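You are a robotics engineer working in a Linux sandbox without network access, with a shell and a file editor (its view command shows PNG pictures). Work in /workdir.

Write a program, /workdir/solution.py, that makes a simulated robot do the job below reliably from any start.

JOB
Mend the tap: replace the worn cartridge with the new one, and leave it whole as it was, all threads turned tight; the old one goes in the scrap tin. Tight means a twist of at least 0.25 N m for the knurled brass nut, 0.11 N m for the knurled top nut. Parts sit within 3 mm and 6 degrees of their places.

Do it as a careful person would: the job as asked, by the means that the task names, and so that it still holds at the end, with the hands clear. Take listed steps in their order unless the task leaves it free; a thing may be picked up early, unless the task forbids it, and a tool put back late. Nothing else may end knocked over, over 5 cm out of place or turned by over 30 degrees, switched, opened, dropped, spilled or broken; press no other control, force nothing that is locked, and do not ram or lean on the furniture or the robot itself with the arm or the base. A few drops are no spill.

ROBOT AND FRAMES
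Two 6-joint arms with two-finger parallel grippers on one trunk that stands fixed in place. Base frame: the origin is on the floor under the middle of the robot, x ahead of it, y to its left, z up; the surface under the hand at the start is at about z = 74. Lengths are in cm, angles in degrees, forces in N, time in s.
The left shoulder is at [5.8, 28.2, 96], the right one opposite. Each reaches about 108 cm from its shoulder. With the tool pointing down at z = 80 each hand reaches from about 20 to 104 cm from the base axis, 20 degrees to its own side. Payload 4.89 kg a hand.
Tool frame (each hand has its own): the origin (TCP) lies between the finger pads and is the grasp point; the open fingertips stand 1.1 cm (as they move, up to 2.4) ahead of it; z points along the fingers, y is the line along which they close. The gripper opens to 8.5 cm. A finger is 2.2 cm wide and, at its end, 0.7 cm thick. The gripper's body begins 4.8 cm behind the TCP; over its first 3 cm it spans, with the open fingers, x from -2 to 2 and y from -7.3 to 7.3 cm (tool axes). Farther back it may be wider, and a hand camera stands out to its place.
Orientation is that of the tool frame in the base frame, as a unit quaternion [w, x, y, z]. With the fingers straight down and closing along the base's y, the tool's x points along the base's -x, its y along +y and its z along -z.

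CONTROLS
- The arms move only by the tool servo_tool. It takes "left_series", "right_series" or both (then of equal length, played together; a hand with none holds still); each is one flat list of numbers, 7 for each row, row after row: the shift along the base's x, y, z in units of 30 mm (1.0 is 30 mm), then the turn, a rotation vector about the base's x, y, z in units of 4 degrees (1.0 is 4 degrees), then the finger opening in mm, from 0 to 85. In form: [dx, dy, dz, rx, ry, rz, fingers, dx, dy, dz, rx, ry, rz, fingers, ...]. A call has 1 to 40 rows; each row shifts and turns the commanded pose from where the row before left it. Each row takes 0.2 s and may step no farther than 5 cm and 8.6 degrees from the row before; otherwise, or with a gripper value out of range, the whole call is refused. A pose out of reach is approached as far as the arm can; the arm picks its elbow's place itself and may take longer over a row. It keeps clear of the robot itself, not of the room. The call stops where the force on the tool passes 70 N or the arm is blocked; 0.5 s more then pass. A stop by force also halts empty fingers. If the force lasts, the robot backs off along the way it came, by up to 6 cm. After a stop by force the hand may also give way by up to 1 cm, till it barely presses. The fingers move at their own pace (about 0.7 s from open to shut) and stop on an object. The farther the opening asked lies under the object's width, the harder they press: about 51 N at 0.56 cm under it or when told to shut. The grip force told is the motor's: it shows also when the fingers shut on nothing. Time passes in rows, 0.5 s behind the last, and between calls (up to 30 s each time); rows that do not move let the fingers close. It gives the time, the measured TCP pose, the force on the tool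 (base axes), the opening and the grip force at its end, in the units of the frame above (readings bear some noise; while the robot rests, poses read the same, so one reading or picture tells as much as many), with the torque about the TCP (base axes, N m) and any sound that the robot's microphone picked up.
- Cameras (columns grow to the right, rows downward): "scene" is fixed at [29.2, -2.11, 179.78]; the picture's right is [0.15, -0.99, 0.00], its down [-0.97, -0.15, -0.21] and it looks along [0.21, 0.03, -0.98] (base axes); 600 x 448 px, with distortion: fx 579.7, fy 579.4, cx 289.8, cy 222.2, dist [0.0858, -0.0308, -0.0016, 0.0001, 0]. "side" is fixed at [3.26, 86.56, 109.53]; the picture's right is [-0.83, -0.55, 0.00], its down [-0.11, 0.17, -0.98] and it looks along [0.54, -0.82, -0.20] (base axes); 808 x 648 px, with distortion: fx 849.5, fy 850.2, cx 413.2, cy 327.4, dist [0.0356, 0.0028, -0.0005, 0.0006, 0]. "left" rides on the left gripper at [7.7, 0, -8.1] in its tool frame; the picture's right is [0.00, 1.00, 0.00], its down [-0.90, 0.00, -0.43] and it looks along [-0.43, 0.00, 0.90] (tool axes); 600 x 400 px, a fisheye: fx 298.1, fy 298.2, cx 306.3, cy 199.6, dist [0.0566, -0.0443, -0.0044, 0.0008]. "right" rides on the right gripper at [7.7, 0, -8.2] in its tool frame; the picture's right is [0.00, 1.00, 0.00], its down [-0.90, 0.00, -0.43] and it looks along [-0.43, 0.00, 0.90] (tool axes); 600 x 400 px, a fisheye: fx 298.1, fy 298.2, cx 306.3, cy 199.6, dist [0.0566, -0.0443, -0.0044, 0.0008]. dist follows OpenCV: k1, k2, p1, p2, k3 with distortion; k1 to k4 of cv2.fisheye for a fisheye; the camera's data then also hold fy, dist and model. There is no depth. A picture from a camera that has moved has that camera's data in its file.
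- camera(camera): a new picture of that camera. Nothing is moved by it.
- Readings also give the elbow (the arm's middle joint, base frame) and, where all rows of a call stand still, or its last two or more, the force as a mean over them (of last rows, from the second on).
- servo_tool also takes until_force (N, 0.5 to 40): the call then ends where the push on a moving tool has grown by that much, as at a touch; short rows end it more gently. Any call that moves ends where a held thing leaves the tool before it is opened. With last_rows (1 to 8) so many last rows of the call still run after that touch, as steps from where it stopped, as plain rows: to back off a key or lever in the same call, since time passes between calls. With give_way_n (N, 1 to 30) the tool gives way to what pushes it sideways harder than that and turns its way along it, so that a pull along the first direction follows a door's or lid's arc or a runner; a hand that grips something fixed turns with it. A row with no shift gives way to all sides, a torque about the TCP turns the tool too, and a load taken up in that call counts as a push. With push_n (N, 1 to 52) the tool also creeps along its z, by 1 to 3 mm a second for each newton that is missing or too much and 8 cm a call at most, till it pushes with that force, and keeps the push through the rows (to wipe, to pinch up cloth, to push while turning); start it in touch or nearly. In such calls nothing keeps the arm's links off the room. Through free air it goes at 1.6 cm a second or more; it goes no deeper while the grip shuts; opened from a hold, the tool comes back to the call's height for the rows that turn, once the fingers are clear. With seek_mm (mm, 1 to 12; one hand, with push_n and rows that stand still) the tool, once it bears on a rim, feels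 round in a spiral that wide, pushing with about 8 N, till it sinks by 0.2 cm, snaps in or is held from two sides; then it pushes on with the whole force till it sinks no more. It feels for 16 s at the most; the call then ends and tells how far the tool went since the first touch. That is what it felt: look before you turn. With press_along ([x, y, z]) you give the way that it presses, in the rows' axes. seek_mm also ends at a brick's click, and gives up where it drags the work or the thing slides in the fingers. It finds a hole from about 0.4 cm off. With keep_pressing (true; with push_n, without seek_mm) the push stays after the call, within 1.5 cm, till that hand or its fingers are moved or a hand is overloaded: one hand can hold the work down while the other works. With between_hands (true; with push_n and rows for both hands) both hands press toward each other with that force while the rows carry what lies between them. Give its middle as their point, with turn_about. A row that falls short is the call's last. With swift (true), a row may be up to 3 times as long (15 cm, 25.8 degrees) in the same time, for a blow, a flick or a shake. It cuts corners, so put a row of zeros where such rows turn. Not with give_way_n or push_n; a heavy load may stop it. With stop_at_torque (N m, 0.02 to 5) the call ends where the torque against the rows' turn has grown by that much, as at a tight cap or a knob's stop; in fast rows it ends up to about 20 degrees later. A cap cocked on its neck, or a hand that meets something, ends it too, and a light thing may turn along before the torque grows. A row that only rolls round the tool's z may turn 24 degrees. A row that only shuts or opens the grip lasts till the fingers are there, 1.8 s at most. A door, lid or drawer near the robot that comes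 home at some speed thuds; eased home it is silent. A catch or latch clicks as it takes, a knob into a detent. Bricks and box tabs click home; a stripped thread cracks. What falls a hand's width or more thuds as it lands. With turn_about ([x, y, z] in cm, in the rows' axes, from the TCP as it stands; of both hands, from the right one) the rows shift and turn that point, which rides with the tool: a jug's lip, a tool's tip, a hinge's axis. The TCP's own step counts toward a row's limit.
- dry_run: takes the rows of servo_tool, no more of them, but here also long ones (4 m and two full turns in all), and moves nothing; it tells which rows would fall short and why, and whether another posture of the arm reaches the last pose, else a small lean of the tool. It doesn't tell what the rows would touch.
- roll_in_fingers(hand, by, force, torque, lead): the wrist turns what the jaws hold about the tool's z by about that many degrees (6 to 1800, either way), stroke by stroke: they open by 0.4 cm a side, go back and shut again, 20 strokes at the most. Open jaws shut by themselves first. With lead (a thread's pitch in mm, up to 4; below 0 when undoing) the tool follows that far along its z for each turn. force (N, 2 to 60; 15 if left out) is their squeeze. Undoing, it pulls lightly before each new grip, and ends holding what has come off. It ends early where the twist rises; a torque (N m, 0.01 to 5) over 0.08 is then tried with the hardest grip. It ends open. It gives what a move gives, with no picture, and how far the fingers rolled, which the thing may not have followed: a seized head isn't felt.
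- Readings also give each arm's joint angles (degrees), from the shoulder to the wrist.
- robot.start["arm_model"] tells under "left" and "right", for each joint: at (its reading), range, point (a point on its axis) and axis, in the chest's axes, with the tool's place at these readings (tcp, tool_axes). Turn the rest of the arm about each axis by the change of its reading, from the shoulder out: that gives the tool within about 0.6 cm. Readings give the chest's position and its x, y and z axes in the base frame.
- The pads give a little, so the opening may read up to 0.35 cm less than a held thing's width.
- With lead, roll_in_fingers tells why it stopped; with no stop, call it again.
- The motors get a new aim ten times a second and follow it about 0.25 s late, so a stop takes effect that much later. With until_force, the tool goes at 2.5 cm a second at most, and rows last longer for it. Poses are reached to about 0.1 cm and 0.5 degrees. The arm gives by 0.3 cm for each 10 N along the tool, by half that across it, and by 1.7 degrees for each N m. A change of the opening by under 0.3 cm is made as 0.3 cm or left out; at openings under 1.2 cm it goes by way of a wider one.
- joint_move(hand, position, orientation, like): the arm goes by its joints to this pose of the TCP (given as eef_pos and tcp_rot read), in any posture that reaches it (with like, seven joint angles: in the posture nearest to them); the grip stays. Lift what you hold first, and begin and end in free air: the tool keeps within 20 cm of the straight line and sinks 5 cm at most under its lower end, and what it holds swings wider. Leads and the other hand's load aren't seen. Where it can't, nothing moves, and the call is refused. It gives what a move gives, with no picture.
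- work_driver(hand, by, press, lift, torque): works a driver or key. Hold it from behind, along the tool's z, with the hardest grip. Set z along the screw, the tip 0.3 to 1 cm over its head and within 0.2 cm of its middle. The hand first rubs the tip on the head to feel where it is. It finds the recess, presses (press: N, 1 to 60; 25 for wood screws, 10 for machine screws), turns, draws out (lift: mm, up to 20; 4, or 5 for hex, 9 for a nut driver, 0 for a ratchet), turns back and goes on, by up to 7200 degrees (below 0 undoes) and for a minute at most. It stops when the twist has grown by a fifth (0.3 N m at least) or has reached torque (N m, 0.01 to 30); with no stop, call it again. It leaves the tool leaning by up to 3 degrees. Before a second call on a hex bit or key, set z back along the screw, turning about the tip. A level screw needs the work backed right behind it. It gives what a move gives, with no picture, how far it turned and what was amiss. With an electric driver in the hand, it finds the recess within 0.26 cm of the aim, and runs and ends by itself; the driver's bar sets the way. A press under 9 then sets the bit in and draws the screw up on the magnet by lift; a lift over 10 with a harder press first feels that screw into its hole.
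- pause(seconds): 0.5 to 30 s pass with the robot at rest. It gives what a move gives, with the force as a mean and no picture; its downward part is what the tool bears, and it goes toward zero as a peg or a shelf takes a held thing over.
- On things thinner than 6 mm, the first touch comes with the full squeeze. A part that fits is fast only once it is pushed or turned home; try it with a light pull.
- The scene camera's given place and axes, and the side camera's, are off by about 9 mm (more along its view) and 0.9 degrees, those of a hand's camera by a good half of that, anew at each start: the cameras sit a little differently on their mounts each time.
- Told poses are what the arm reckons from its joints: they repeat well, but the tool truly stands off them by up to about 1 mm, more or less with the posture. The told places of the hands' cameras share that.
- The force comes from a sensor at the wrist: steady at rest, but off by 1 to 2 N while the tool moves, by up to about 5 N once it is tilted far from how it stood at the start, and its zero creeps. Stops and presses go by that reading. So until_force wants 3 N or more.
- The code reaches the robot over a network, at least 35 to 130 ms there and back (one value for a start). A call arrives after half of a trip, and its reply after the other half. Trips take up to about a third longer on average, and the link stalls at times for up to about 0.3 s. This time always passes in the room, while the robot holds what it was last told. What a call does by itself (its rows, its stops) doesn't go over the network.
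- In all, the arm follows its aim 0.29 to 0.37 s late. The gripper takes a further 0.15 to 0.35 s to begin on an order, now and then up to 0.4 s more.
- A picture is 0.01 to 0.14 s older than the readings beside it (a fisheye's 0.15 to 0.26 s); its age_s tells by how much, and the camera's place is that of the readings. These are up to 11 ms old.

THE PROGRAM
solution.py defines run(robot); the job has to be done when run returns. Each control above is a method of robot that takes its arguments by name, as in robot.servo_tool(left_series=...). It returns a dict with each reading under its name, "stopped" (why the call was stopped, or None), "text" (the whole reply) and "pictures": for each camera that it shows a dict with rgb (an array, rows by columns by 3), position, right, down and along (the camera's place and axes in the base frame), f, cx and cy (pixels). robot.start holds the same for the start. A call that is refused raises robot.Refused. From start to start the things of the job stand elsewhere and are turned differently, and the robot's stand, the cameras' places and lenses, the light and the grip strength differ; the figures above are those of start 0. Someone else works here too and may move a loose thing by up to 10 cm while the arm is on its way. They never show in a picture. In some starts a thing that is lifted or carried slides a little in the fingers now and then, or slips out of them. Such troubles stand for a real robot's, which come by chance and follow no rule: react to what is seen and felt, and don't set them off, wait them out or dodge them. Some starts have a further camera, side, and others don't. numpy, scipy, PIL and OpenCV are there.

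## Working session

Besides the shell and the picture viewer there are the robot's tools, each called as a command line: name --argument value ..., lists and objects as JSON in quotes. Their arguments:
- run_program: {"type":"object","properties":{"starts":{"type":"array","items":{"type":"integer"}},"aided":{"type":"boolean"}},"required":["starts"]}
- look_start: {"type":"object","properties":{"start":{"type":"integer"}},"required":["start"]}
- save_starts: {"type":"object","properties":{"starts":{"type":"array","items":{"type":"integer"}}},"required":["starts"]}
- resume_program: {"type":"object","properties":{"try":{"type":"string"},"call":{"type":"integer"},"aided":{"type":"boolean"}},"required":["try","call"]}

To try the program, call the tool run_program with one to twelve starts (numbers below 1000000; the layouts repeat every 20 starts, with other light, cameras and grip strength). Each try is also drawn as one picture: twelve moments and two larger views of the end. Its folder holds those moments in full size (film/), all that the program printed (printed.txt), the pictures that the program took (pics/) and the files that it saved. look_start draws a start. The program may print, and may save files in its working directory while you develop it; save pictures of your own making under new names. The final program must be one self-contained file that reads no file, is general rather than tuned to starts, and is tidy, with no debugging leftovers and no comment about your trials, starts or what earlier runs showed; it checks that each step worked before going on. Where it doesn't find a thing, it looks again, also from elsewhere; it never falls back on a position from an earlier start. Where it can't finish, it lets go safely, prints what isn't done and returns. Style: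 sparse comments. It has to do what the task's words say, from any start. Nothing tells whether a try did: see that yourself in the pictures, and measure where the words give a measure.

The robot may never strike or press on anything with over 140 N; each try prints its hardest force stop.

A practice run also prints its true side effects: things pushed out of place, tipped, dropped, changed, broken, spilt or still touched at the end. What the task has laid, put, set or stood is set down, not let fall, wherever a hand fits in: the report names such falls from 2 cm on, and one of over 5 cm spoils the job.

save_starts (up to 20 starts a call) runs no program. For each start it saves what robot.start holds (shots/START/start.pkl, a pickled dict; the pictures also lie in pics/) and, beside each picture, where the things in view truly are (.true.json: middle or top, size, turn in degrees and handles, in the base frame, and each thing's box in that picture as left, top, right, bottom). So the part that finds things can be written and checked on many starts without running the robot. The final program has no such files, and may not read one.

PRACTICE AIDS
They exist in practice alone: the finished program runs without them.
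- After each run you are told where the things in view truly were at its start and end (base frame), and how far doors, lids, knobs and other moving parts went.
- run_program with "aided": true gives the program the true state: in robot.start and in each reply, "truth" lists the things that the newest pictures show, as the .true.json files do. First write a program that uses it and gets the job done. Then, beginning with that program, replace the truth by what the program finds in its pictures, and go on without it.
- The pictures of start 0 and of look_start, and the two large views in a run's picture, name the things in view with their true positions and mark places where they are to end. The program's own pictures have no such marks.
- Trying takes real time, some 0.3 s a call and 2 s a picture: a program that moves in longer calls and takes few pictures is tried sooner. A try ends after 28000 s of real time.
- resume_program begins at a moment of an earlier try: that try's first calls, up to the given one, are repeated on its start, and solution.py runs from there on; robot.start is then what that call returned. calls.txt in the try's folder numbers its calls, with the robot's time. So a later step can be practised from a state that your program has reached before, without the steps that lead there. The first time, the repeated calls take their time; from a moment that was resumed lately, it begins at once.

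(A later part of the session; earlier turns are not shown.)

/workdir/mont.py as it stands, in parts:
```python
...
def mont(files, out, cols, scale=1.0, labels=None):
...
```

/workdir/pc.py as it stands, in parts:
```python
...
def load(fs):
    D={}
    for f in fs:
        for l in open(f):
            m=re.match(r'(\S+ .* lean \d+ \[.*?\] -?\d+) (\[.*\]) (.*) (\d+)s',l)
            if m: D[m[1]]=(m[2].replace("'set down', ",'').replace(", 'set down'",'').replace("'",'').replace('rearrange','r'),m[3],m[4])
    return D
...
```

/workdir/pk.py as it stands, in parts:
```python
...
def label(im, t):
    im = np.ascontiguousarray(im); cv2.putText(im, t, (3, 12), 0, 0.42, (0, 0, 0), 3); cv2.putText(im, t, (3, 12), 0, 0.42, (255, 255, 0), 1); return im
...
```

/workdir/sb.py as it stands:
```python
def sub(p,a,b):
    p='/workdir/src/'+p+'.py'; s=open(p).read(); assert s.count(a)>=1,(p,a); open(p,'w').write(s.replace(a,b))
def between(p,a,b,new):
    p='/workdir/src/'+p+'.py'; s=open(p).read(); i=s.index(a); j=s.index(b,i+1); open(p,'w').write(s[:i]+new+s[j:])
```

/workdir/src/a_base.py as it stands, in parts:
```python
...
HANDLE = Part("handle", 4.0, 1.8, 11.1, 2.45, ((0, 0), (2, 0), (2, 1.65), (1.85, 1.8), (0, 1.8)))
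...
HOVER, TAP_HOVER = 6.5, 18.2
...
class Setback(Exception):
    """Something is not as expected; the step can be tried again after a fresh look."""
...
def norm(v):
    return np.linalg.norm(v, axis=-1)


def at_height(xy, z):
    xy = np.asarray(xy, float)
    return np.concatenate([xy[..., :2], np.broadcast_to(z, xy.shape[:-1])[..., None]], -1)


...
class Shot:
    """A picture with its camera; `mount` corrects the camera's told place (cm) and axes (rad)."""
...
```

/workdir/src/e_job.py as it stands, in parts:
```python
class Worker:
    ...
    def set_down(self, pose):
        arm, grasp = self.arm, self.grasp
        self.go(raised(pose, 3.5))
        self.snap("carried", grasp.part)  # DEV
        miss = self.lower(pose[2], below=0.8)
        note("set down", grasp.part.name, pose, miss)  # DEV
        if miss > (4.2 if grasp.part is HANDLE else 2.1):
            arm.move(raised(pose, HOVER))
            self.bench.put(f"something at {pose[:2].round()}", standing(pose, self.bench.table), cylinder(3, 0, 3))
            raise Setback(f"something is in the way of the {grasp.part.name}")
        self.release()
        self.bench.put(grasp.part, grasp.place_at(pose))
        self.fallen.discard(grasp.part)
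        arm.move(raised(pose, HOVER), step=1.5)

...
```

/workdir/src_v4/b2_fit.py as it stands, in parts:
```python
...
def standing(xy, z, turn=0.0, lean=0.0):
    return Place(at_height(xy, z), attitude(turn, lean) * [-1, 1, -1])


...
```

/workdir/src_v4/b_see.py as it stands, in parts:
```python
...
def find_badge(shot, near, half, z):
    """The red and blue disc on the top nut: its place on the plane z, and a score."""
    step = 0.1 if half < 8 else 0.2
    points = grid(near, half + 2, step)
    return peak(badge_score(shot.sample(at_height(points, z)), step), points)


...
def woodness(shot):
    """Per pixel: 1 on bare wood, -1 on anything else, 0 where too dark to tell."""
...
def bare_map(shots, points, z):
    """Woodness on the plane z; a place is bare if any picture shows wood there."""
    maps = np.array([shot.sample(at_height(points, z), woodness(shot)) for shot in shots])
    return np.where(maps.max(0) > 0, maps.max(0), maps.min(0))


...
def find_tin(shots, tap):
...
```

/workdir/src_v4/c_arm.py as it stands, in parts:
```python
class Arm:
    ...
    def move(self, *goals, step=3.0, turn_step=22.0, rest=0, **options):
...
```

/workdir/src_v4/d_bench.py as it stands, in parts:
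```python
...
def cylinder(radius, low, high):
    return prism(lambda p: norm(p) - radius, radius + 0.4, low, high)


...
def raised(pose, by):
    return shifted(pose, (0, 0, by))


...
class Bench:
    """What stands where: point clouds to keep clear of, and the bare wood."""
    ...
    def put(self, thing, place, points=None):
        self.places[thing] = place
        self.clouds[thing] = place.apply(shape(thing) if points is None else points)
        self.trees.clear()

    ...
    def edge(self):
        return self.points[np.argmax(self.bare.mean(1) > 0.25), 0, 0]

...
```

View /workdir/v/m413.png

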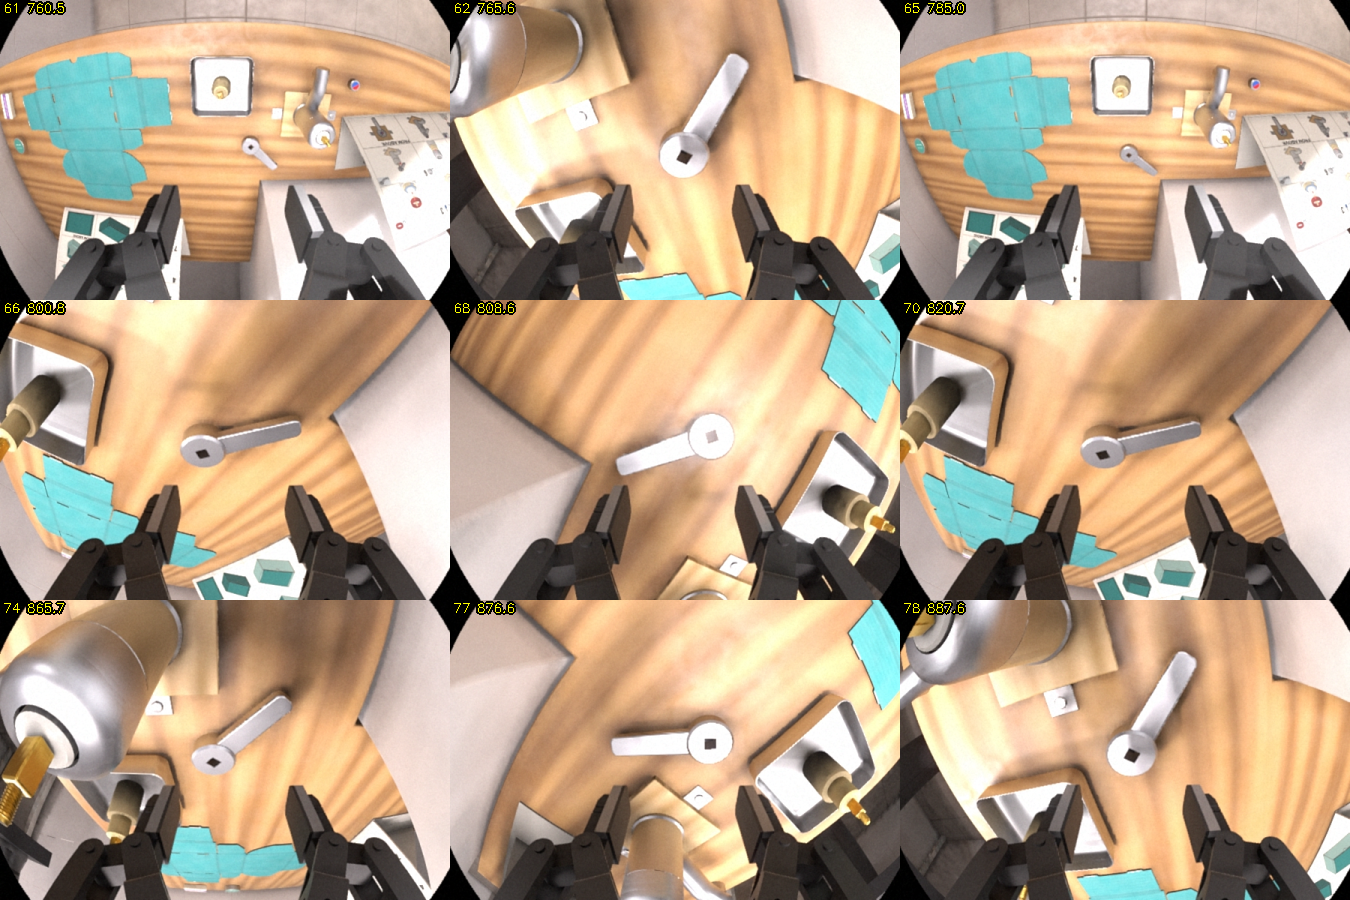

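View /workdir/v/m418.png

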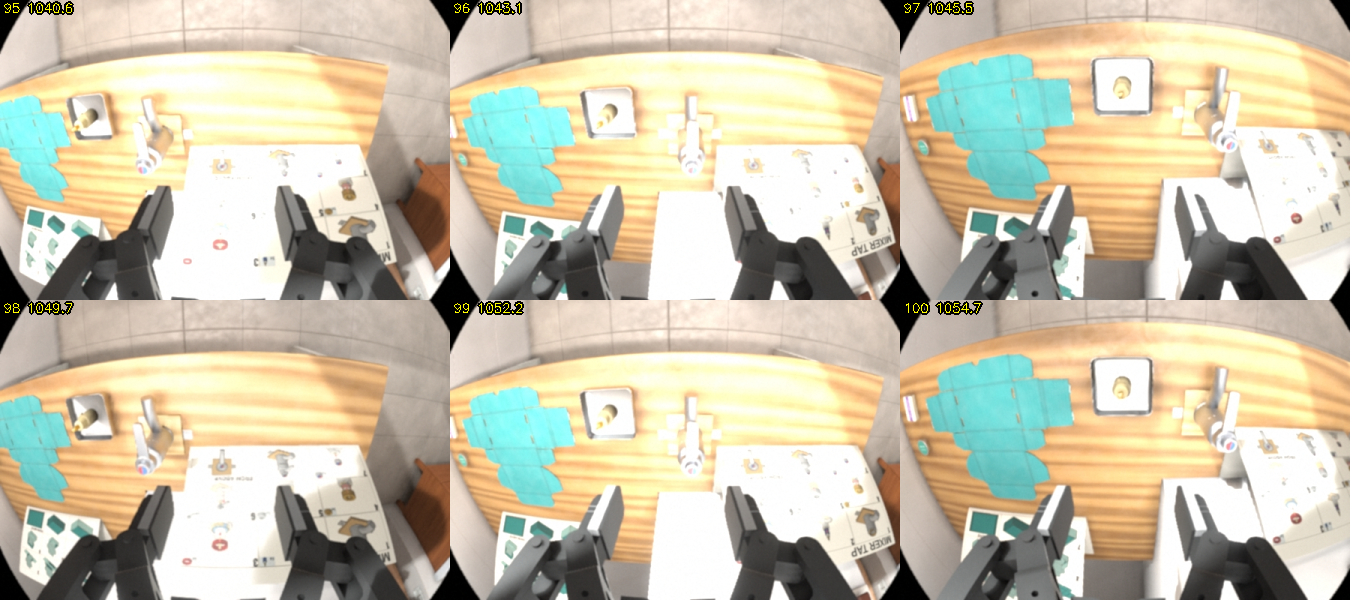

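```bash
cd /workdir; cat src/b_see.py; cat pk.py; ls runs/035_start418/pics | head -12; cat runs/035_start418/pics/$(ls runs/035_start418/pics | grep json | tail -1)
```

```text
def hsv(rgb):
    rgb = np.asarray(rgb, np.float32)
    return np.moveaxis(cv2.cvtColor(rgb.reshape(1, -1, 3), cv2.COLOR_RGB2HSV).reshape(rgb.shape), -1, 0)


def tint(rgb, hue, width):
    """Saturation of the pixels whose hue lies near the given one."""
    h, s, v = hsv(rgb)
    return np.clip(2.5 * (1 - np.abs(wrap(h - hue)) / width), 0, 1) * s * v / (v + 15)


def redness(rgb):
    return tint(rgb, 352, 26)


def blueness(rgb):
    return tint(rgb, 220, 32)


def chroma(rgb):
    return np.ptp(np.asarray(rgb, np.float32), axis=-1)


def ring_mean(image, step, inner, outer):
    distance = norm(grid((0, 0), outer, step))
    kernel = ((distance >= inner) & (distance <= outer)).astype(np.float32)
    return cv2.filter2D(image.astype(np.float32), -1, kernel / kernel.sum(), borderType=cv2.BORDER_CONSTANT)


def peak(score, points):
    best = np.unravel_index(np.argmax(score), score.shape)
    return points[best], float(score[best])


def fit_circle(shot, image, centre, z, radius):
    """Centre of a level disc that stands out in `image`, and the share of its edge that is seen."""
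    spokes = heading(np.arange(0, 360, 6.0))
    centre, share = np.array(centre[:2], float), 0.0
    for search in (0.35, 0.18):
        radii = radius + np.linspace(-search, search, 41)
        profile = shot.sample(at_height(centre + spokes[:, None] * radii[:, None], z), image)
        best = ndimage.gaussian_filter1d(profile, 0.9 / search, axis=1, order=1, mode="nearest").argmin(1)
        edge = centre + spokes * radii[best, None]
        fit = least_squares(lambda v: np.append(norm(edge - v[:2]) - v[2], v[2] - radius), [*centre, radius],
                            loss="cauchy", f_scale=0.03)
        centre = fit.x[:2]
        share = np.mean((np.abs(fit.fun[:-1]) < 0.07) & (best % 40 > 0))
    return centre, share


def badge_score(view, step):
    red, blue = redness(view), blueness(view)
    both = np.sqrt(np.maximum(ring_mean(red, step, 0, 0.85) * ring_mean(blue, step, 0, 0.85), 0))
    return both - 0.5 * ring_mean(red + blue, step, 1.1, 1.7)


def find_badge(shot, near, half, z):
    """The red and blue disc on the top nut: its place on the plane z, and a score."""
    step = 0.1 if half < 8 else 0.2
    points = grid(near, half + 2, step)
    return peak(badge_score(shot.sample(at_height(points, z)), step), points)


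def measure_badge(shot, near, half, z):
    rough, score = find_badge(shot, near, half, z)
    if score < 0.04:
        return None
    centre, share = fit_circle(shot, chroma(shot.rgb), rough, z, BADGE)
    return centre if share > 0.6 else None


def calibrate(shots, near, z):
    """Solve for the hand camera's mount and the badge's place from several pictures of it."""
    seen = [(shot, measure_badge(shot, near, 2.5, z)) for shot in shots]
    seen = [(shot, shot.project([*centre, z])) for shot, centre in seen if centre is not None]
    if len(seen) < 6:
        return None

    def misfit(v):
        for shot in shots:
            shot.correct(v[:6])
        errors = [shot.project([*v[6:], z]) - pixel for shot, pixel in seen]
        return np.concatenate([np.ravel(errors), v[:3] / 1.0, v[3:6] / 0.025])

    fit = least_squares(misfit, [0] * 6 + list(near[:2]), loss="soft_l1", f_scale=0.6, x_scale=[1] * 3 + [0.02] * 3 + [1] * 2)
    errors = norm(misfit(fit.x)[:-6].reshape(-1, 2))
    return (fit.x[:6], fit.x[6:]) if np.sum(errors < 1.5) >= 6 else None


def brassiness(rgb):
    r, g, b = np.moveaxis(np.asarray(rgb, np.float32), -1, 0)
    return np.clip((2 * g - r - b) / (r + g + b + 30) * 5, 0, 1) * (r > 0.95 * g)


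def woodness(shot):
    """Per pixel: 1 on bare wood, -1 on anything else, 0 where too dark to tell."""
    rgb = cv2.GaussianBlur(shot.rgb.astype(np.float32), (0, 0), 0.8)
    r, g, b = np.moveaxis(rgb + 5, -1, 0)
    warmth, yellowness, lit, clipped = np.log(r / b), np.log(g / b), rgb.max(-1) > 45, r > 251
    sure = lit & ~clipped & (warmth > np.percentile(warmth[lit], 85) - 0.2)
    wood = (warmth - np.median(warmth[sure]) + 0.25) / 0.08
    wood = np.clip(np.maximum(wood, np.where(clipped, (yellowness - np.median(yellowness[sure]) + 0.15) / 0.05, -1)), -1, 1)
    wood = np.minimum(wood, 1 - 2 * np.clip(np.maximum(4 * redness(rgb), 4 * brassiness(rgb) - 2), 0, 1))
    return wood * lit


def bare_map(shots, points, z):
    """Woodness on the plane z; a place is bare if any picture shows wood there."""
    maps = np.array([shot.sample(at_height(points, z), woodness(shot)) for shot in shots])
    return np.where(maps.max(0) > 0, maps.max(0), maps.min(0))


def local(points, angle):
    return np.stack([points @ heading(angle), points @ heading(angle + 90)], -1)


def box_distance(points, half):
    beyond = np.abs(points) - half
    return norm(np.maximum(beyond, 0)) + np.minimum(beyond.max(-1), 0)


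def match_outline(image, points, distance, size, band, angles, allowed=True):
    """Place and turn of a shape (given by its signed distance) that is low inside and high outside."""
    offsets = grid((0, 0), size + band, points[1, 0, 0] - points[0, 0, 0])

    def attempt(angle):
        d = distance(local(offsets, angle))
        weight = np.tanh(d / (0.15 * band)) * np.clip(1 - np.abs(d) / band, 0, 1)
        kernel = np.where(weight > 0, weight / weight[weight > 0].sum(), -weight / weight[weight < 0].sum())
        score = cv2.filter2D(image.astype(np.float32), -1, kernel.astype(np.float32), borderType=cv2.BORDER_CONSTANT)
        centre, value = peak(np.where(allowed, score / 2, -1), points)
        return value, angle, centre

    best, spacing = max(map(attempt, angles), key=lambda m: m[0]), angles[1] - angles[0]
    for _ in range(4):
        spacing /= 2
        best = max([best, attempt(best[1] - spacing), attempt(best[1] + spacing)], key=lambda m: m[0])
    return best[2], best[1], best[0]


def find_leaflet(shots, tap):
    points = grid(tap[:2] + [0, 15], 45, 0.25)
    allowed = (np.abs(points[..., 0] - tap[0]) < 17) & (points[..., 1] > tap[1] + 22)
    return match_outline(bare_map(shots, points, tap[2]), points, lambda p: box_distance(p, (7.25, 21)), 22.5, 2.0,
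                         np.arange(-32, 33, 4.0), allowed)


def tin_distance(points):
    return box_distance(points, 4.55) - 1.2


def find_tin(shots, tap):
    points = grid(tap, 44, 0.25)
    teal = np.mean([tint(shot.sample(at_height(points, tap[2] + 2.8)), 180, 35) for shot in shots], 0)
    wood = np.array([shot.sample(at_height(points, tap[2] + 2.8), woodness(shot)) for shot in shots])
    image = np.where(teal > 0.2, 0.5, wood.mean(0))
    allowed = (np.abs(points - tap[:2]).max(-1) < 34) & (ring_mean(wood.min(0), 0.25, 0, 4.5) < -0.4)
    return match_outline(image, points, tin_distance, 8.2, 1.5, np.arange(-45, 45, 10.0), allowed)


def find_cartridge(shots, tap):
    """Rough place of the blue body of the new cartridge, by the pictures that agree on it."""
    points = grid(tap, 43, 0.2)
    views = np.array([ring_mean(blueness(shot.sample(at_height(points, tap[2] + 2.0))), 0.2, 0, 1.8) for shot in shots])
    views.sort(0)
    return peak(views[-2] * views[-3:].mean(0), points)[0]


def coolness(rgb):
    r, _, b = np.moveaxis(np.asarray(rgb, np.float32), -1, 0)
    return (b - r) / (b + r + 40)


def find_lug(shot, near, z, seated):
    """Centre and lug direction of the new cartridge, seen from straight above its shoulder."""
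    blue = coolness(shot.rgb)
    centre, share = fit_circle(shot, blue, near, z, 1.75)
    angles = np.arange(0, 360, 1.0)
    rim = shot.sample(at_height(centre + heading(angles)[:, None] * np.linspace(1.82, 1.98, 5)[:, None], z), blue).mean(1)
    bump = ndimage.uniform_filter1d(rim, 15, mode="wrap")
    bump -= (np.roll(bump, 20) + np.roll(bump, -20)) / 2
    if seated:
        bump[np.abs(angles - 180) > 20] = 0
    top = int(bump.argmax())
    offsets = np.arange(-18, 19)
    weight = np.maximum(rim[(top + offsets) % 360] - (rim[(top + offsets) % 360].max() - bump[top] / 2) + bump[top] / 4, 0)
    others = bump[np.abs(wrap(angles - top)) > 25].max()
    if share < 0.6 or bump[top] < max(0.06, 2 * others):
        return None
    return centre, wrap(top + offsets @ weight / weight.sum())


def find_wall(shots, tap):
    points = grid(tap[:2] + [30, 10], 45, 0.5)
    allowed = (points[..., 0] > tap[0] + 27) & (points[..., 1] < tap[1] + 22)
    return match_outline(bare_map(shots, points, tap[2]), points, lambda p: box_distance(p, (12, 22)), 25.5, 2.0,
                         np.arange(-4, 5, 4.0), allowed)
#!/usr/bin/env python3
# pk.py cols scale [crop=l,t,r,b] run/NNN ...   -> v/m.png
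import sys, glob, pickle, cv2, numpy as np
def path(s):
    r, n = s.split('/'); a, b = r.split('_'); g = sorted(glob.glob(f'/workdir/runs/{a}_start{b}/{n}*.pk' if n[0].isdigit() else f'/workdir/runs/{a}_start{b}/*{n}*.pk')); return g
def load(p):
    if not p.endswith('.pk'): p = path(p)[0]
    P = pickle.load(open(p, 'rb')); P['rgb'] = cv2.imdecode(P['png'], 1); P['file'] = p; return P
def mont(ims, cols, out='/workdir/v/m.png'):
    h = max(i.shape[0] for i in ims); w = max(i.shape[1] for i in ims)
    M = np.zeros((-(-len(ims) // cols) * h, cols * w, 3), np.uint8)
    for k, i in enumerate(ims): M[k // cols * h:k // cols * h + i.shape[0], k % cols * w:k % cols * w + i.shape[1]] = i
    cv2.imwrite(out, M[..., ::-1])
def label(im, t):
    im = np.ascontiguousarray(im); cv2.putText(im, t, (3, 12), 0, 0.42, (0, 0, 0), 3); cv2.putText(im, t, (3, 12), 0, 0.42, (255, 255, 0), 1); return im
if __name__ == '__main__':
    cols, sc = int(sys.argv[1]), float(sys.argv[2]); crop = None; ims = []
    for a in sys.argv[3:]:
        if a.startswith('crop='): crop = list(map(int, a[5:].split(','))); continue
        for p in path(a):
            im = load(p)['rgb']
            if crop: im = im[crop[1]:crop[3], crop[0]:crop[2]]
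            ims.append(label(cv2.resize(im, None, fx=sc, fy=sc, interpolation=cv2.INTER_CUBIC if sc > 1 else cv2.INTER_AREA), p.split('start')[1][:-3]))
    mont(ims, cols)
000_left.json
000_left.png
000_right.json
000_right.png
000_scene.json
000_scene.png
000_side.json
000_side.png
006_right.json
006_right.png
007_left.json
007_left.png
{"position": [66.75, -23.25, 117.38], "right": [0.0026, 1.0, -0.0044], "down": [0.8609, 0.0, 0.5088], "along": [0.5088, -0.0052, -0.8609], "f": 298.1, "cx": 306.3, "cy": 199.6, "fy": 298.2, "dist": [0.0566, -0.0443, -0.0044, 0.0008], "model": "fisheye", "age_s": 0.199}
```

```bash
cd /workdir; cat src/a_base.py; grep -h find_tin runs/0[23]*/log.txt | awk '{print $NF}' | sort -n | awk '{a[NR]=$1} END{print NR, a[1],a[2],a[3],a[int(NR*0.01)+1],a[int(NR*0.05)],a[int(NR*0.5)]}'
```

```text
"""Replace the worn cartridge of a mixer tap.

Lengths are in cm, angles in degrees. A hand pose is [x, y, z, yaw, tilt]: at yaw 0 the fingers
close along y with the camera on the robot's side; tilt swings the fingers away from the camera.
"""
from collections import namedtuple
from contextlib import suppress
from functools import cache
from itertools import combinations, product

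import cv2
import numpy as np
from scipy import ndimage
from scipy.optimize import least_squares, minimize
from scipy.spatial import cKDTree
from scipy.spatial.transform import Rotation

# seat: underside above the table when fitted; hold: grasp point above the underside;
# profile: (radius, height) round the section, with a corner at each hole or change of colour;
# twist: torque to tighten to (N m)
Part = namedtuple("Part", "name width height seat hold profile pitch twist", defaults=(0.0, 0.0))
TOP_NUT = Part("top nut", 2.5, 1.5, 12.9, 2.55,
               ((0, 0), (0.35, 0), (1.22, 0), (1.22, 1.38), (1.1, 1.5), (0.82, 1.5), (0, 1.5)), 0.10, 0.19)
HANDLE = Part("handle", 4.0, 1.8, 11.1, 2.45, ((0, 0), (2, 0), (2, 1.65), (1.85, 1.8), (0, 1.8)))
DOME = Part("dome", 5.4, 3.05, 7.85, 2.65,
            ((0, 0), (2.5, 0), (2.7, 0), (2.7, 2.0), (2.6, 2.45), (2.3, 2.85), (1.8, 3.05), (1.32, 3.05), (0, 3.05)))
BRASS_NUT = Part("brass nut", 4.75, 2.1, 8.0, 2.5,
                 ((0, 0), (2.05, 0), (2.37, 0), (2.37, 2.1), (1.25, 2.1), (0, 2.1)), 0.15, 0.40)
RING = Part("pressure ring", 3.3, 1.0, 8.8, 2.55, ((0, 0), (1.27, 0), (1.65, 0), (1.65, 1), (1.27, 1), (0, 1)))
WORN = Part("worn cartridge", 2.4, 9.3, 4.5, 7.1,
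            ((0, 0), (1.75, 0), (1.75, 4.25), (1.2, 4.25), (1.2, 6.6), (0.5, 6.6), (0.5, 8), (0.25, 8), (0.25, 9.3), (0, 9.3)))
NEW = WORN._replace(name="new cartridge")
STACK, CARTRIDGES = (TOP_NUT, HANDLE, DOME, BRASS_NUT, RING), (NEW, WORN)
PARTS = CARTRIDGES + STACK
TAP_HEIGHT = 14.4
BADGE = 0.82
SHOULDER, NECK_TOP = 4.3, 6.7
LEVER, LEVER_TIP = (0.63, 1.47), 8.5
TIN_FLOOR = 0.35

CAMERA = (7.7, 0, -8.2)
HOVER, TAP_HOVER = 6.5, 18.2
YAWS = np.arange(-180.0, 181.0, 15.0)
HANDLE_GRIPS = np.array([0, -15, 15, -28, 28])
VIEWS = ((-14, 16, 38, 0), (-14, -2, 38, 0), (-8, -16, 36, 0), (2, -14, 36, 75), (-20, -22, 36, 0))
SEEN, GLIMPSED = 0.36, 0.27


class Failed(Exception):
    """The job cannot be finished."""


class Setback(Exception):
    """Something is not as expected; the step can be tried again after a fresh look."""


def attitude(yaw, tilt=0.0):
    cy, sy, ct, st = np.cos(np.radians(yaw)), np.sin(np.radians(yaw)), np.cos(np.radians(tilt)), np.sin(np.radians(tilt))
    return np.array([[-cy * ct, -sy, cy * st], [-sy * ct, cy, sy * st], [-st, 0.0, -ct]])


def heading(angle):
    angle = np.radians(angle)
    return np.stack([np.cos(angle), np.sin(angle)], -1)


def bearing(v):
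    return np.degrees(np.arctan2(v[1], v[0]))


def wrap(angle, period=360.0):
    return (angle + period / 2) % period - period / 2


def norm(v):
    return np.linalg.norm(v, axis=-1)


def at_height(xy, z):
    xy = np.asarray(xy, float)
    return np.concatenate([xy[..., :2], np.broadcast_to(z, xy.shape[:-1])[..., None]], -1)


def grid(centre, half, step):
    """Points of a square patch, indexed [x, y]."""
    ticks = np.arange(-round(half / step), round(half / step) + 1) * step
    return np.stack(np.meshgrid(centre[0] + ticks, centre[1] + ticks, indexing="ij"), -1)


class Shot:
    """A picture with its camera; `mount` corrects the camera's told place (cm) and axes (rad)."""

    def __init__(self, data, mount=None):
        self.rgb = np.asarray(data["rgb"])[..., :3]
        self.told_place = np.array(data["position"], float)
        self.told_axes = np.column_stack([data["right"], data["down"], data["along"]]).astype(float)
        self.K = np.array([[data["f"], 0, data["cx"]], [0, data.get("fy", data["f"]), data["cy"]], [0, 0, 1.0]])
        self.fisheye = data.get("model") == "fisheye"
        self.dist = np.array(data.get("dist", np.zeros(5)), float)
        self.correct(np.zeros(6) if mount is None else mount)
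        self.edge_map = cache(lambda blur: edge_map(self, blur))

    def correct(self, mount):
        self.place = self.told_place + self.told_axes @ mount[:3]
        self.axes = self.told_axes @ Rotation.from_rotvec(mount[3:]).as_matrix()

    def project(self, points):
        c = (np.asarray(points, float) - self.place) @ self.axes
        r = np.maximum(np.hypot(c[..., 0], c[..., 1]), 1e-9)
        angle, k = np.arctan2(r, c[..., 2]), self.dist
        if self.fisheye:
            t = angle ** 2
            uv = c[..., :2] * (angle * (1 + t * (k[0] + t * (k[1] + t * (k[2] + t * k[3])))) / r)[..., None]
        else:
            x, y = np.moveaxis(c[..., :2] / np.maximum(c[..., 2:], 1e-3), -1, 0)
            t = x * x + y * y
            gain = 1 + t * (k[0] + t * (k[1] + t * k[4]))
            uv = np.stack([x * gain + 2 * k[2] * x * y + k[3] * (t + 2 * x * x),
                           y * gain + k[2] * (t + 2 * y * y) + 2 * k[3] * x * y], -1)
        pixels = uv * self.K.diagonal()[:2] + self.K[:2, 2]
        return np.where((angle < (1.0 if self.fisheye else 0.75))[..., None], pixels, -99.0)

    def sample(self, points, image=None):
        """Values of the picture, or of a map of its size, at points in space; 0 outside of it."""
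        pixels = self.project(points).astype(np.float32)
        image = np.asarray(self.rgb if image is None else image, np.float32)
        flat = pixels.reshape(-1, 2)
        block = np.pad(flat, ((0, -len(flat) % 1024), (0, 0))).reshape(-1, 1024, 2)
        values = cv2.remap(image, block, None, cv2.INTER_LINEAR)
        return values.reshape(-1, *image.shape[2:])[:len(flat)].reshape(pixels.shape[:-1] + image.shape[2:])
925 0.56 0.57 0.63 0.67 0.76 0.94
```

```bash
cd /workdir; cat > t_tin2.py <<'EOF'
from hn import *
import json, sys
def triples(run):
    a,b=run.split('_'); F=[f for f in sorted(glob.glob(f'runs/{a}_start{b}/pics/*.png')) if '/000_' not in f]
    J=[json.load(open(f[:-3]+'json')) for f in F]
    S=lambda i: Shot(dict(J[i],rgb=cv2.imread(F[i])[...,::-1].copy()))
    p0=np.array(J[3]['position'])
    idx=[i for i in range(3,len(F)-2) if norm(np.array(J[i]['position'])-p0)<0.6]
    first=[S(i) for i in range(3,8)]
    rough,_=find_badge(first[1],(72,0),40,88.4)
    return at_height(rough,74.0),[(i,[S(i),S(i+1),S(i+2)]) for i in idx]
if __name__=='__main__':
  for run in sys.argv[1:]:
    tap,T=triples(run); out=[]
    for i,sh in T:
        c,a,s=find_tin(sh,tap); out.append('%d:%.2f(%.1f,%.1f)'%(i,s,*(c-tap[:2])))
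    print(run,tap,' '.join(out))
EOF
timeout 550 python3 t_tin2.py 035_418 035_410 035_411 035_412
```

```text
035_418 [ 70.2 -11.6  74. ] 3:0.90(7.2,-13.0) 16:0.89(7.2,-13.0) 19:0.85(7.2,-13.0) 22:0.91(7.2,-13.0) 25:0.90(7.2,-13.0) 28:0.73(7.2,-13.2) 31:0.88(7.2,-13.0) 34:0.59(7.2,-13.2) 37:0.88(7.2,-13.0) 45:0.87(7.2,-13.0) 50:0.87(7.2,-13.0) 55:0.89(7.2,-13.0) 60:0.86(7.2,-13.0) 66:0.86(7.2,-13.0) 70:0.84(7.2,-13.2) 95:0.38(7.0,-13.2) 98:0.64(7.2,-13.0)
035_410 [72.2 13.2 74. ] 3:0.90(-5.8,-17.2) 16:0.89(-5.8,-17.2) 19:0.90(-5.8,-17.2) 22:0.90(-5.8,-17.2) 25:0.89(-5.8,-17.2) 28:0.89(-5.8,-17.2) 31:0.89(-5.8,-17.2) 34:0.86(-5.8,-17.2) 37:0.86(-5.8,-17.2) 44:0.88(-5.8,-17.2) 49:0.88(-5.8,-17.2) 54:0.87(-5.8,-17.2) 59:0.88(-5.8,-17.2) 65:0.88(-5.8,-17.2) 70:0.88(-5.8,-17.2)
035_411 [83.2  3.  74. ] 3:0.95(-6.0,-17.5) 16:0.94(-6.0,-17.5) 19:0.94(-6.0,-17.5) 22:0.91(-6.2,-17.5) 25:0.92(-6.0,-17.5) 28:0.92(-6.0,-17.5) 31:0.90(-6.0,-17.5) 34:0.94(-6.0,-17.5) 37:0.93(-6.2,-17.5) 44:0.91(-6.0,-17.5) 49:0.92(-6.0,-17.5) 54:0.93(-6.0,-17.5) 59:0.91(-6.0,-17.5) 65:0.93(-6.0,-17.5) 70:0.94(-6.0,-17.5)
035_412 [83.4  2.2 74. ] 3:0.64(-11.8,2.0) 16:0.64(-11.8,2.0) 19:0.65(-11.8,2.0) 22:0.63(-11.8,2.0) 25:0.66(-11.8,2.0) 28:0.65(-11.8,2.0) 31:0.63(-11.8,2.0) 34:0.64(-11.8,2.0) 37:0.68(-11.8,2.0) 46:0.66(-11.8,2.0) 51:0.71(-11.8,2.0) 56:0.66(-11.8,2.0) 61:0.66(-11.8,2.0) 67:0.63(-11.5,2.0) 72:0.66(-11.8,2.0)
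```

```bash
cd /workdir; cat > t_tin3.py <<'EOF'
from t_tin2 import *
tap,T=triples('035_418'); T=dict(T); ims=[]
print({i:[int(s.rgb.mean()) for s in sh] for i,sh in T.items()})
for i in (31,34,95):
    for s in T[i][1:]:
        ims.append(pk.label(cv2.resize(s.rgb,None,fx=.55,fy=.55,interpolation=cv2.INTER_AREA),str(i)))
        w=np.uint8((woodness(s)+1)*127); ims.append(cv2.resize(np.dstack([w]*3),None,fx=.55,fy=.55,interpolation=cv2.INTER_AREA))
pk.mont(ims,4)
EOF
python3 t_tin3.py
```

```text
{3: [191, 194, 167], 16: [188, 195, 178], 19: [190, 181, 184], 22: [179, 178, 164], 25: [181, 192, 166], 28: [193, 197, 176], 31: [179, 189, 170], 34: [197, 190, 178], 37: [184, 188, 169], 45: [186, 187, 178], 50: [180, 183, 174], 55: [186, 195, 166], 60: [175, 182, 181], 66: [176, 187, 179], 70: [191, 181, 169], 95: [194, 198, 188], 98: [174, 198, 182]}
```

View /workdir/v/m.png

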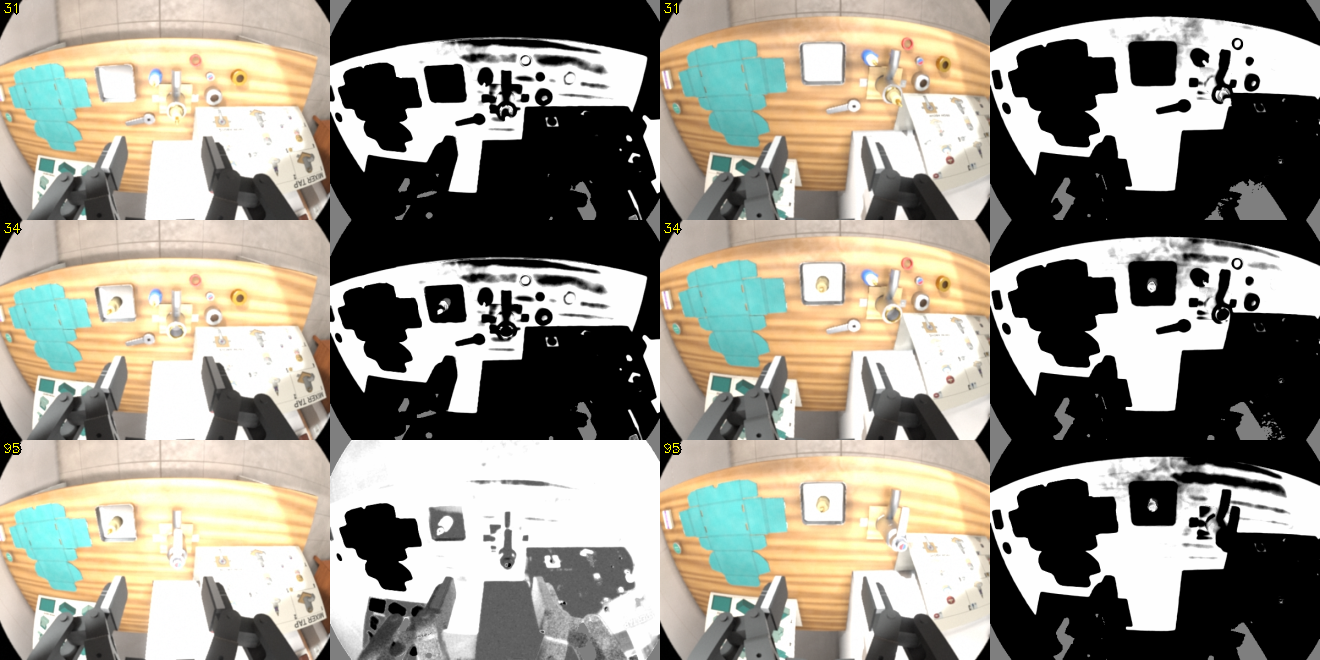

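```bash
cd /workdir; grep -h 'set down' runs/0[123]*/log.txt | awk '{print $NF}' | sort -n | head -20 | tr '\n' ' '; echo; cat > t_wd.py <<'EOF'
from t_tin2 import *
def refs(rgb):
    rgb = cv2.GaussianBlur(rgb.astype(np.float32), (0, 0), 0.8)
    r, g, b = np.moveaxis(rgb + 5, -1, 0)
    warmth, yellowness, lit, clipped = np.log(r / b), np.log(g / b), rgb.max(-1) > 45, r > 251
    p=np.percentile(warmth[lit], 85)
    old = lit & ~clipped & (warmth > p - 0.2)
    share=np.mean(~clipped[lit & (warmth > p)])
    new = lit & ~clipped & (warmth > p - 0.2*share)
    return p,share,np.median(warmth[old]),np.median(warmth[new]),np.median(yellowness[old]),np.median(yellowness[new]),new.sum()
for n in range(410,420):
    tap,T=triples('035_%d'%n)
    A=np.array([refs(s.rgb) for i,sh in T for s in sh])
    print(n,'min',A.min(0),'max',A.max(0))
tap,T=triples('035_418')
for gain in (1.1,1.2,1.35):
    A=np.array([refs(np.clip(s.rgb*gain,0,255)) for i,sh in T for s in sh])
    print(gain,'min',A.min(0),'max',A.max(0))
EOF
timeout 550 python3 t_wd.py
```

```text
-0.12 -0.12 -0.11 -0.10 -0.10 -0.09 -0.09 -0.09 -0.09 -0.09 -0.09 -0.08 -0.07 -0.07 -0.07 -0.07 -0.07 -0.07 -0.07 -0.07 
410 min [    0.6      0.7      0.62     0.62     0.36     0.36 31095.  ] max [    0.66     1.       0.69     0.69     0.4      0.4  76531.  ]
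411 min [    0.35     0.4      0.47     0.51     0.25     0.28 16331.  ] max [    0.51     1.       0.56     0.56     0.31     0.31 66436.  ]
412 min [    0.44     0.36     0.54     0.54     0.34     0.34 14563.  ] max [    0.6      1.       0.63     0.65     0.39     0.39 80624.  ]
413 min [    0.5      0.51     0.6      0.6      0.32     0.32 21499.  ] max [    0.62     1.       0.63     0.63     0.34     0.34 77427.  ]
414 min [    0.6      0.89     0.6      0.6      0.36     0.36 49691.  ] max [    0.63     1.       0.63     0.63     0.37     0.38 82467.  ]
415 min [    0.34     0.45     0.48     0.48     0.3      0.3  18117.  ] max [    0.5      1.       0.54     0.54     0.34     0.34 73918.  ]
416 min [    0.53     0.8      0.55     0.55     0.34     0.34 36209.  ] max [    0.59     1.       0.62     0.63     0.38     0.39 75982.  ]
417 min [    0.41     0.36     0.46     0.46     0.27     0.29 14980.  ] max [    0.59     1.       0.59     0.59     0.35     0.35 75449.  ]
418 min [    0.35     0.33     0.2      0.6      0.1      0.35 13595.  ] max [    0.59     0.97     0.64     0.64     0.37     0.38 60547.  ]
419 min [    0.49     0.53     0.53     0.53     0.33     0.33 22320.  ] max [    0.65     1.       0.65     0.66     0.38     0.39 78457.  ]
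1.1 min [   0.27    0.22    0.14    0.54    0.07    0.3  8713.  ] max [    0.57     0.8      0.65     0.69     0.38     0.39 40534.  ]
1.2 min [   0.21    0.18    0.1     0.21    0.05    0.1  7495.  ] max [    0.53     0.63     0.66     0.69     0.38     0.39 27829.  ]
1.35 min [   0.15    0.09    0.06    0.18    0.03    0.09 3147.  ] max [    0.44     0.44     0.65     0.67     0.38     0.39 27112.  ]
```

```bash
cd /workdir; cat > t_wd2.py <<'EOF'
from t_tin2 import *
def refs(rgb):
    rgb = cv2.GaussianBlur(rgb.astype(np.float32), (0, 0), 0.8)
    r, g, b = np.moveaxis(rgb + 5, -1, 0)
    warmth, lit, clipped = np.log(r / b), rgb.max(-1) > 45, r > 251
    p=np.percentile(warmth[lit], 85)
    old = lit & ~clipped & (warmth > p - 0.2)
    share=np.mean(~clipped[lit & (warmth > p)])
    out=[np.median(warmth[old])]
    for t in (max(p-0.2,0.33), max(p-0.2*share,0.3)):
        new = lit & ~clipped & (warmth > t); out.append(np.median(warmth[new]))
    return *out, np.median(warmth[20:45,200:400])
seen=set(); rows=[]
for d in sorted(glob.glob('runs/0*_start*'))[::-1]:
    n=d.split('start')[1]
    fs=sorted(glob.glob(d+'/*overview*.pk'))[:5]
    if n in seen or len(fs)<5: continue
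    seen.add(n); ims=[pk.load(f)['rgb'] for f in fs]
    A=np.array([refs(im) for im in ims]); B=np.array([refs(np.clip(im*1.3,0,255)) for im in ims])
    rows.append([int(n),np.mean([im.mean() for im in ims]),*A.min(0)[:3],*A.max(0)[:3],A[1,3],*B.min(0)[:3],*B.max(0)[:3]])
rows=np.array(rows); rows=rows[np.argsort(rows[:,2])]
print(len(rows)); print(rows[:8]); print(rows[-4:]); print(rows.min(0)); print(rows.max(0))
print(rows[np.argsort(rows[:,10])][:5])
EOF
timeout 550 python3 t_wd2.py
```

```text
66
[[ 12.   162.53   0.15   0.56   0.56   0.58   0.59   0.59   0.11   0.14   0.61   0.6    0.53   0.71   0.7 ]
 [311.   157.06   0.17   0.45   0.44   0.47   0.51   0.51   0.04   0.09   0.53   0.53   0.54   0.78   0.77]
 [111.   156.49   0.24   0.66   0.64   0.68   0.68   0.68   0.2    0.23   0.67   0.53   0.71   0.71   0.72]
 [152.   149.18   0.24   0.46   0.45   0.48   0.5    0.5    0.04   0.13   0.54   0.54   0.54   0.55   0.54]
 [306.   173.33   0.31   0.68   0.69   0.72   0.74   0.77   0.23   0.16   0.42   0.35   0.73   1.01   1.  ]
 [126.   149.07   0.37   0.41   0.39   0.41   0.44   0.43  -0.04   0.41   0.46   0.45   0.47   0.48   0.48]
 [ 15.   149.99   0.4    0.43   0.42   0.45   0.46   0.46   0.01   0.45   0.48   0.47   0.5    0.52   0.52]
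 [  0.   148.81   0.41   0.43   0.42   0.45   0.46   0.45   0.02   0.42   0.46   0.45   0.49   0.5    0.5 ]]
[[  7.   117.07   0.67   0.67   0.67   0.71   0.71   0.71   0.23   0.7    0.7    0.71   0.75   0.75   0.75]
 [140.   130.93   0.68   0.68   0.68   0.71   0.71   0.71   0.26   0.71   0.71   0.72   0.77   0.77   0.78]
 [ 16.   163.77   0.68   0.68   0.68   0.74   0.74   0.74   0.25   0.28   0.59   0.61   0.75   0.75   0.79]
 [  6.   145.5    0.75   0.75   0.75   0.79   0.79   0.79   0.31   0.71   0.71   0.82   0.82   0.82   0.88]]
[  0.   114.74   0.15   0.41   0.39   0.41   0.44   0.43  -0.04   0.01   0.42   0.35   0.32   0.48   0.48]
[356.   182.28   0.75   0.75   0.75   0.79   0.79   0.79   0.31   0.71   0.71   0.82   0.82   1.01   1.  ]
[[306.   173.33   0.31   0.68   0.69   0.72   0.74   0.77   0.23   0.16   0.42   0.35   0.73   1.01   1.  ]
 [126.   149.07   0.37   0.41   0.39   0.41   0.44   0.43  -0.04   0.41   0.46   0.45   0.47   0.48   0.48]
 [  0.   148.81   0.41   0.43   0.42   0.45   0.46   0.45   0.02   0.42   0.46   0.45   0.49   0.5    0.5 ]
 [  1.   151.07   0.41   0.44   0.43   0.47   0.48   0.47   0.     0.44   0.46   0.45   0.51   0.52   0.52]
 [ 15.   149.99   0.4    0.43   0.42   0.45   0.46   0.46   0.01   0.45   0.48   0.47   0.5    0.52   0.52]]
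```

```bash
cd /workdir; python3 - <<'EOF'
from sb import *
sub('b_see','''    sure = lit & ~clipped & (warmth > np.percentile(warmth[lit], 85) - 0.2)
''','''    warm = np.percentile(warmth[lit], 85)
    sure = lit & ~clipped & (warmth > max(warm - 0.2 * np.mean(~clipped[warmth > warm]), 0.33))
''')
sub('e_job','''        if miss > (4.2 if grasp.part is HANDLE else 2.1):
            arm.move(raised(pose, HOVER))
            self.bench.put(f"something at {pose[:2].round()}", standing(pose, self.bench.table), cylinder(3, 0, 3))
            raise Setback(f"something is in the way of the {grasp.part.name}")
''','''        if not -0.7 < miss < (4.2 if grasp.part is HANDLE else 2.1):
            arm.move(raised(pose, HOVER))
            self.bench.put(f"something at {pose[:2].round()}", standing(pose, self.bench.table), cylinder(3, 0, 3))
            raise Setback(f"the {grasp.part.name} does not come to rest on the table")
''')
EOF
cat > t_wd3.py <<'EOF'
from t_tin2 import *
import multiprocessing as mp
def one(args):
    n,gain=args
    if isinstance(n,str):
        fs=sorted(glob.glob(n+'/*overview*.pk'))[:5]; P=[pk.load(f) for f in fs]
        sh=[Shot(dict(p,rgb=np.uint8(np.clip(p['rgb']*gain,0,255)))) for p in P[:3]]; tap=at_height(find_badge(Shot(P[1]),(72,0),40,88.4)[0],74.0)
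    else:
        tap,T=triples('035_418'); sh=dict(T)[n]
        for s in sh: s.rgb=np.uint8(np.clip(s.rgb*gain,0,255))
    b=Bench(tap); wood=bare_map(sh,b.points,74)>0; b.bare=ndimage.binary_opening(ndimage.binary_closing(wood,np.ones((2,2))))
    o='%s x%.2f edge %.1f bare %d'%(str(n)[-12:],gain,b.edge(),b.bare.sum())
    for f in (find_tin,find_leaflet,find_wall):
        c,a,s=f(sh,tap); o+=' | %s %.0f %.2f'%((c-tap[:2]).round(1),a,s)
    return o
D=[sorted(d for d in glob.glob('runs/0*_start%d'%n) if len(glob.glob(d+'/*overview*.pk'))>=5)[-1] for n in (12,311,111,152,306,126,6)]
with mp.Pool(4) as p:
    for o in p.map(one,[(n,g) for n in [31,34,95]+D for g in (1.0,1.15)]): print(o)
EOF
timeout 550 python3 t_wd3.py
```

```text
31 x1.00 edge 65.2 bare 9448 | [  7.2 -13. ] 0 0.87 | [-12.5  39.2] 0 0.47 | [42.  17.5] 0 0.29
31 x1.15 edge 65.2 bare 8649 | [  7.2 -13. ] 0 0.77 | [-12.5  39.2] 0 0.45 | [28.  17.5] 2 0.31
34 x1.00 edge 65.2 bare 9183 | [  7.2 -13. ] 0 0.85 | [-12.2  39.2] 0 0.46 | [28.  17.5] 0 0.31
34 x1.15 edge 65.2 bare 7908 | [  7.2 -13.2] 0 0.58 | [-12.5  39.2] 0 0.43 | [42.  17.5] 0 0.29
95 x1.00 edge 65.2 bare 8824 | [  7.2 -13. ] 0 0.82 | [-12.5  39.2] 0 0.45 | [28.  17.5] 0 0.31
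95 x1.15 edge 65.7 bare 6823 | [  7.5 -13.2] 0 0.56 | [-12.2  39.2] 0 0.40 | [28.  17.5] 1 0.30
/018_start12 x1.00 edge 64.2 bare 11031 | [-11.5   1.8] 0 0.67 | [ 9.8 30.8] 0 0.48 | [28.5 13.5] 0 0.32
/018_start12 x1.15 edge 64.2 bare 9848 | [-11.5   1.8] 0 0.49 | [ 9.5 30.5] 0 0.47 | [28.5 13.5] 0 0.31
034_start311 x1.00 edge 64.3 bare 11317 | [ -6.2 -17.8] 0 0.92 | [ 4.5 30.8] -11 0.59 | [29.5 13.5] 0 0.48
034_start311 x1.15 edge 64.3 bare 11025 | [ -6.2 -17.8] 0 0.83 | [ 4.2 30.8] -11 0.58 | [29.5 13. ] 0 0.47
025_start111 x1.00 edge 64.9 bare 11196 | [ -6.  -17.8] 0 0.87 | [ 4.2 30.7] -10 0.61 | [29.5 13.5] 0 0.47
025_start111 x1.15 edge 65.4 bare 11012 | [ -6.  -17.8] 0 0.80 | [ 4.2 30.7] -10 0.60 | [29.5 13.5] 0 0.47
026_start152 x1.00 edge 65.8 bare 11482 | [-11.5   1.8] 0 0.83 | [10.  30.8] 0 0.46 | [29.5 13.5] 0 0.32
026_start152 x1.15 edge 65.8 bare 11340 | [-11.5   1.8] 0 0.73 | [10.  30.5] 0 0.47 | [29.5 13.5] 0 0.32
030_start306 x1.00 edge 64.9 bare 10173 | [ -5.5 -17.2] 0 0.89 | [ 5.8 30.5] 4 0.58 | [29.  13.5] 0 0.39
030_start306 x1.15 edge 64.9 bare 9665 | [ -5.5 -17.2] 0 0.75 | [ 5.8 30.5] 4 0.57 | [29.  13.5] 0 0.39
025_start126 x1.00 edge 65.0 bare 10831 | [ -6.  -17.2] 0 0.91 | [ 5.8 30.8] 4 0.58 | [29.5 13.5] 0 0.41
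025_start126 x1.15 edge 65.0 bare 10733 | [ -6.  -17.2] 0 0.88 | [ 5.8 30.8] 4 0.58 | [29.5 13.5] 0 0.41
s/019_start6 x1.00 edge 64.8 bare 10706 | [ -6. -17.] 0 0.87 | [ 6.  30.5] 4 0.59 | [29.5 13. ] 0 0.40
s/019_start6 x1.15 edge 64.8 bare 10551 | [ -6. -17.] 0 0.81 | [ 6.  30.5] 4 0.58 | [29. 13.] 0 0.40
```

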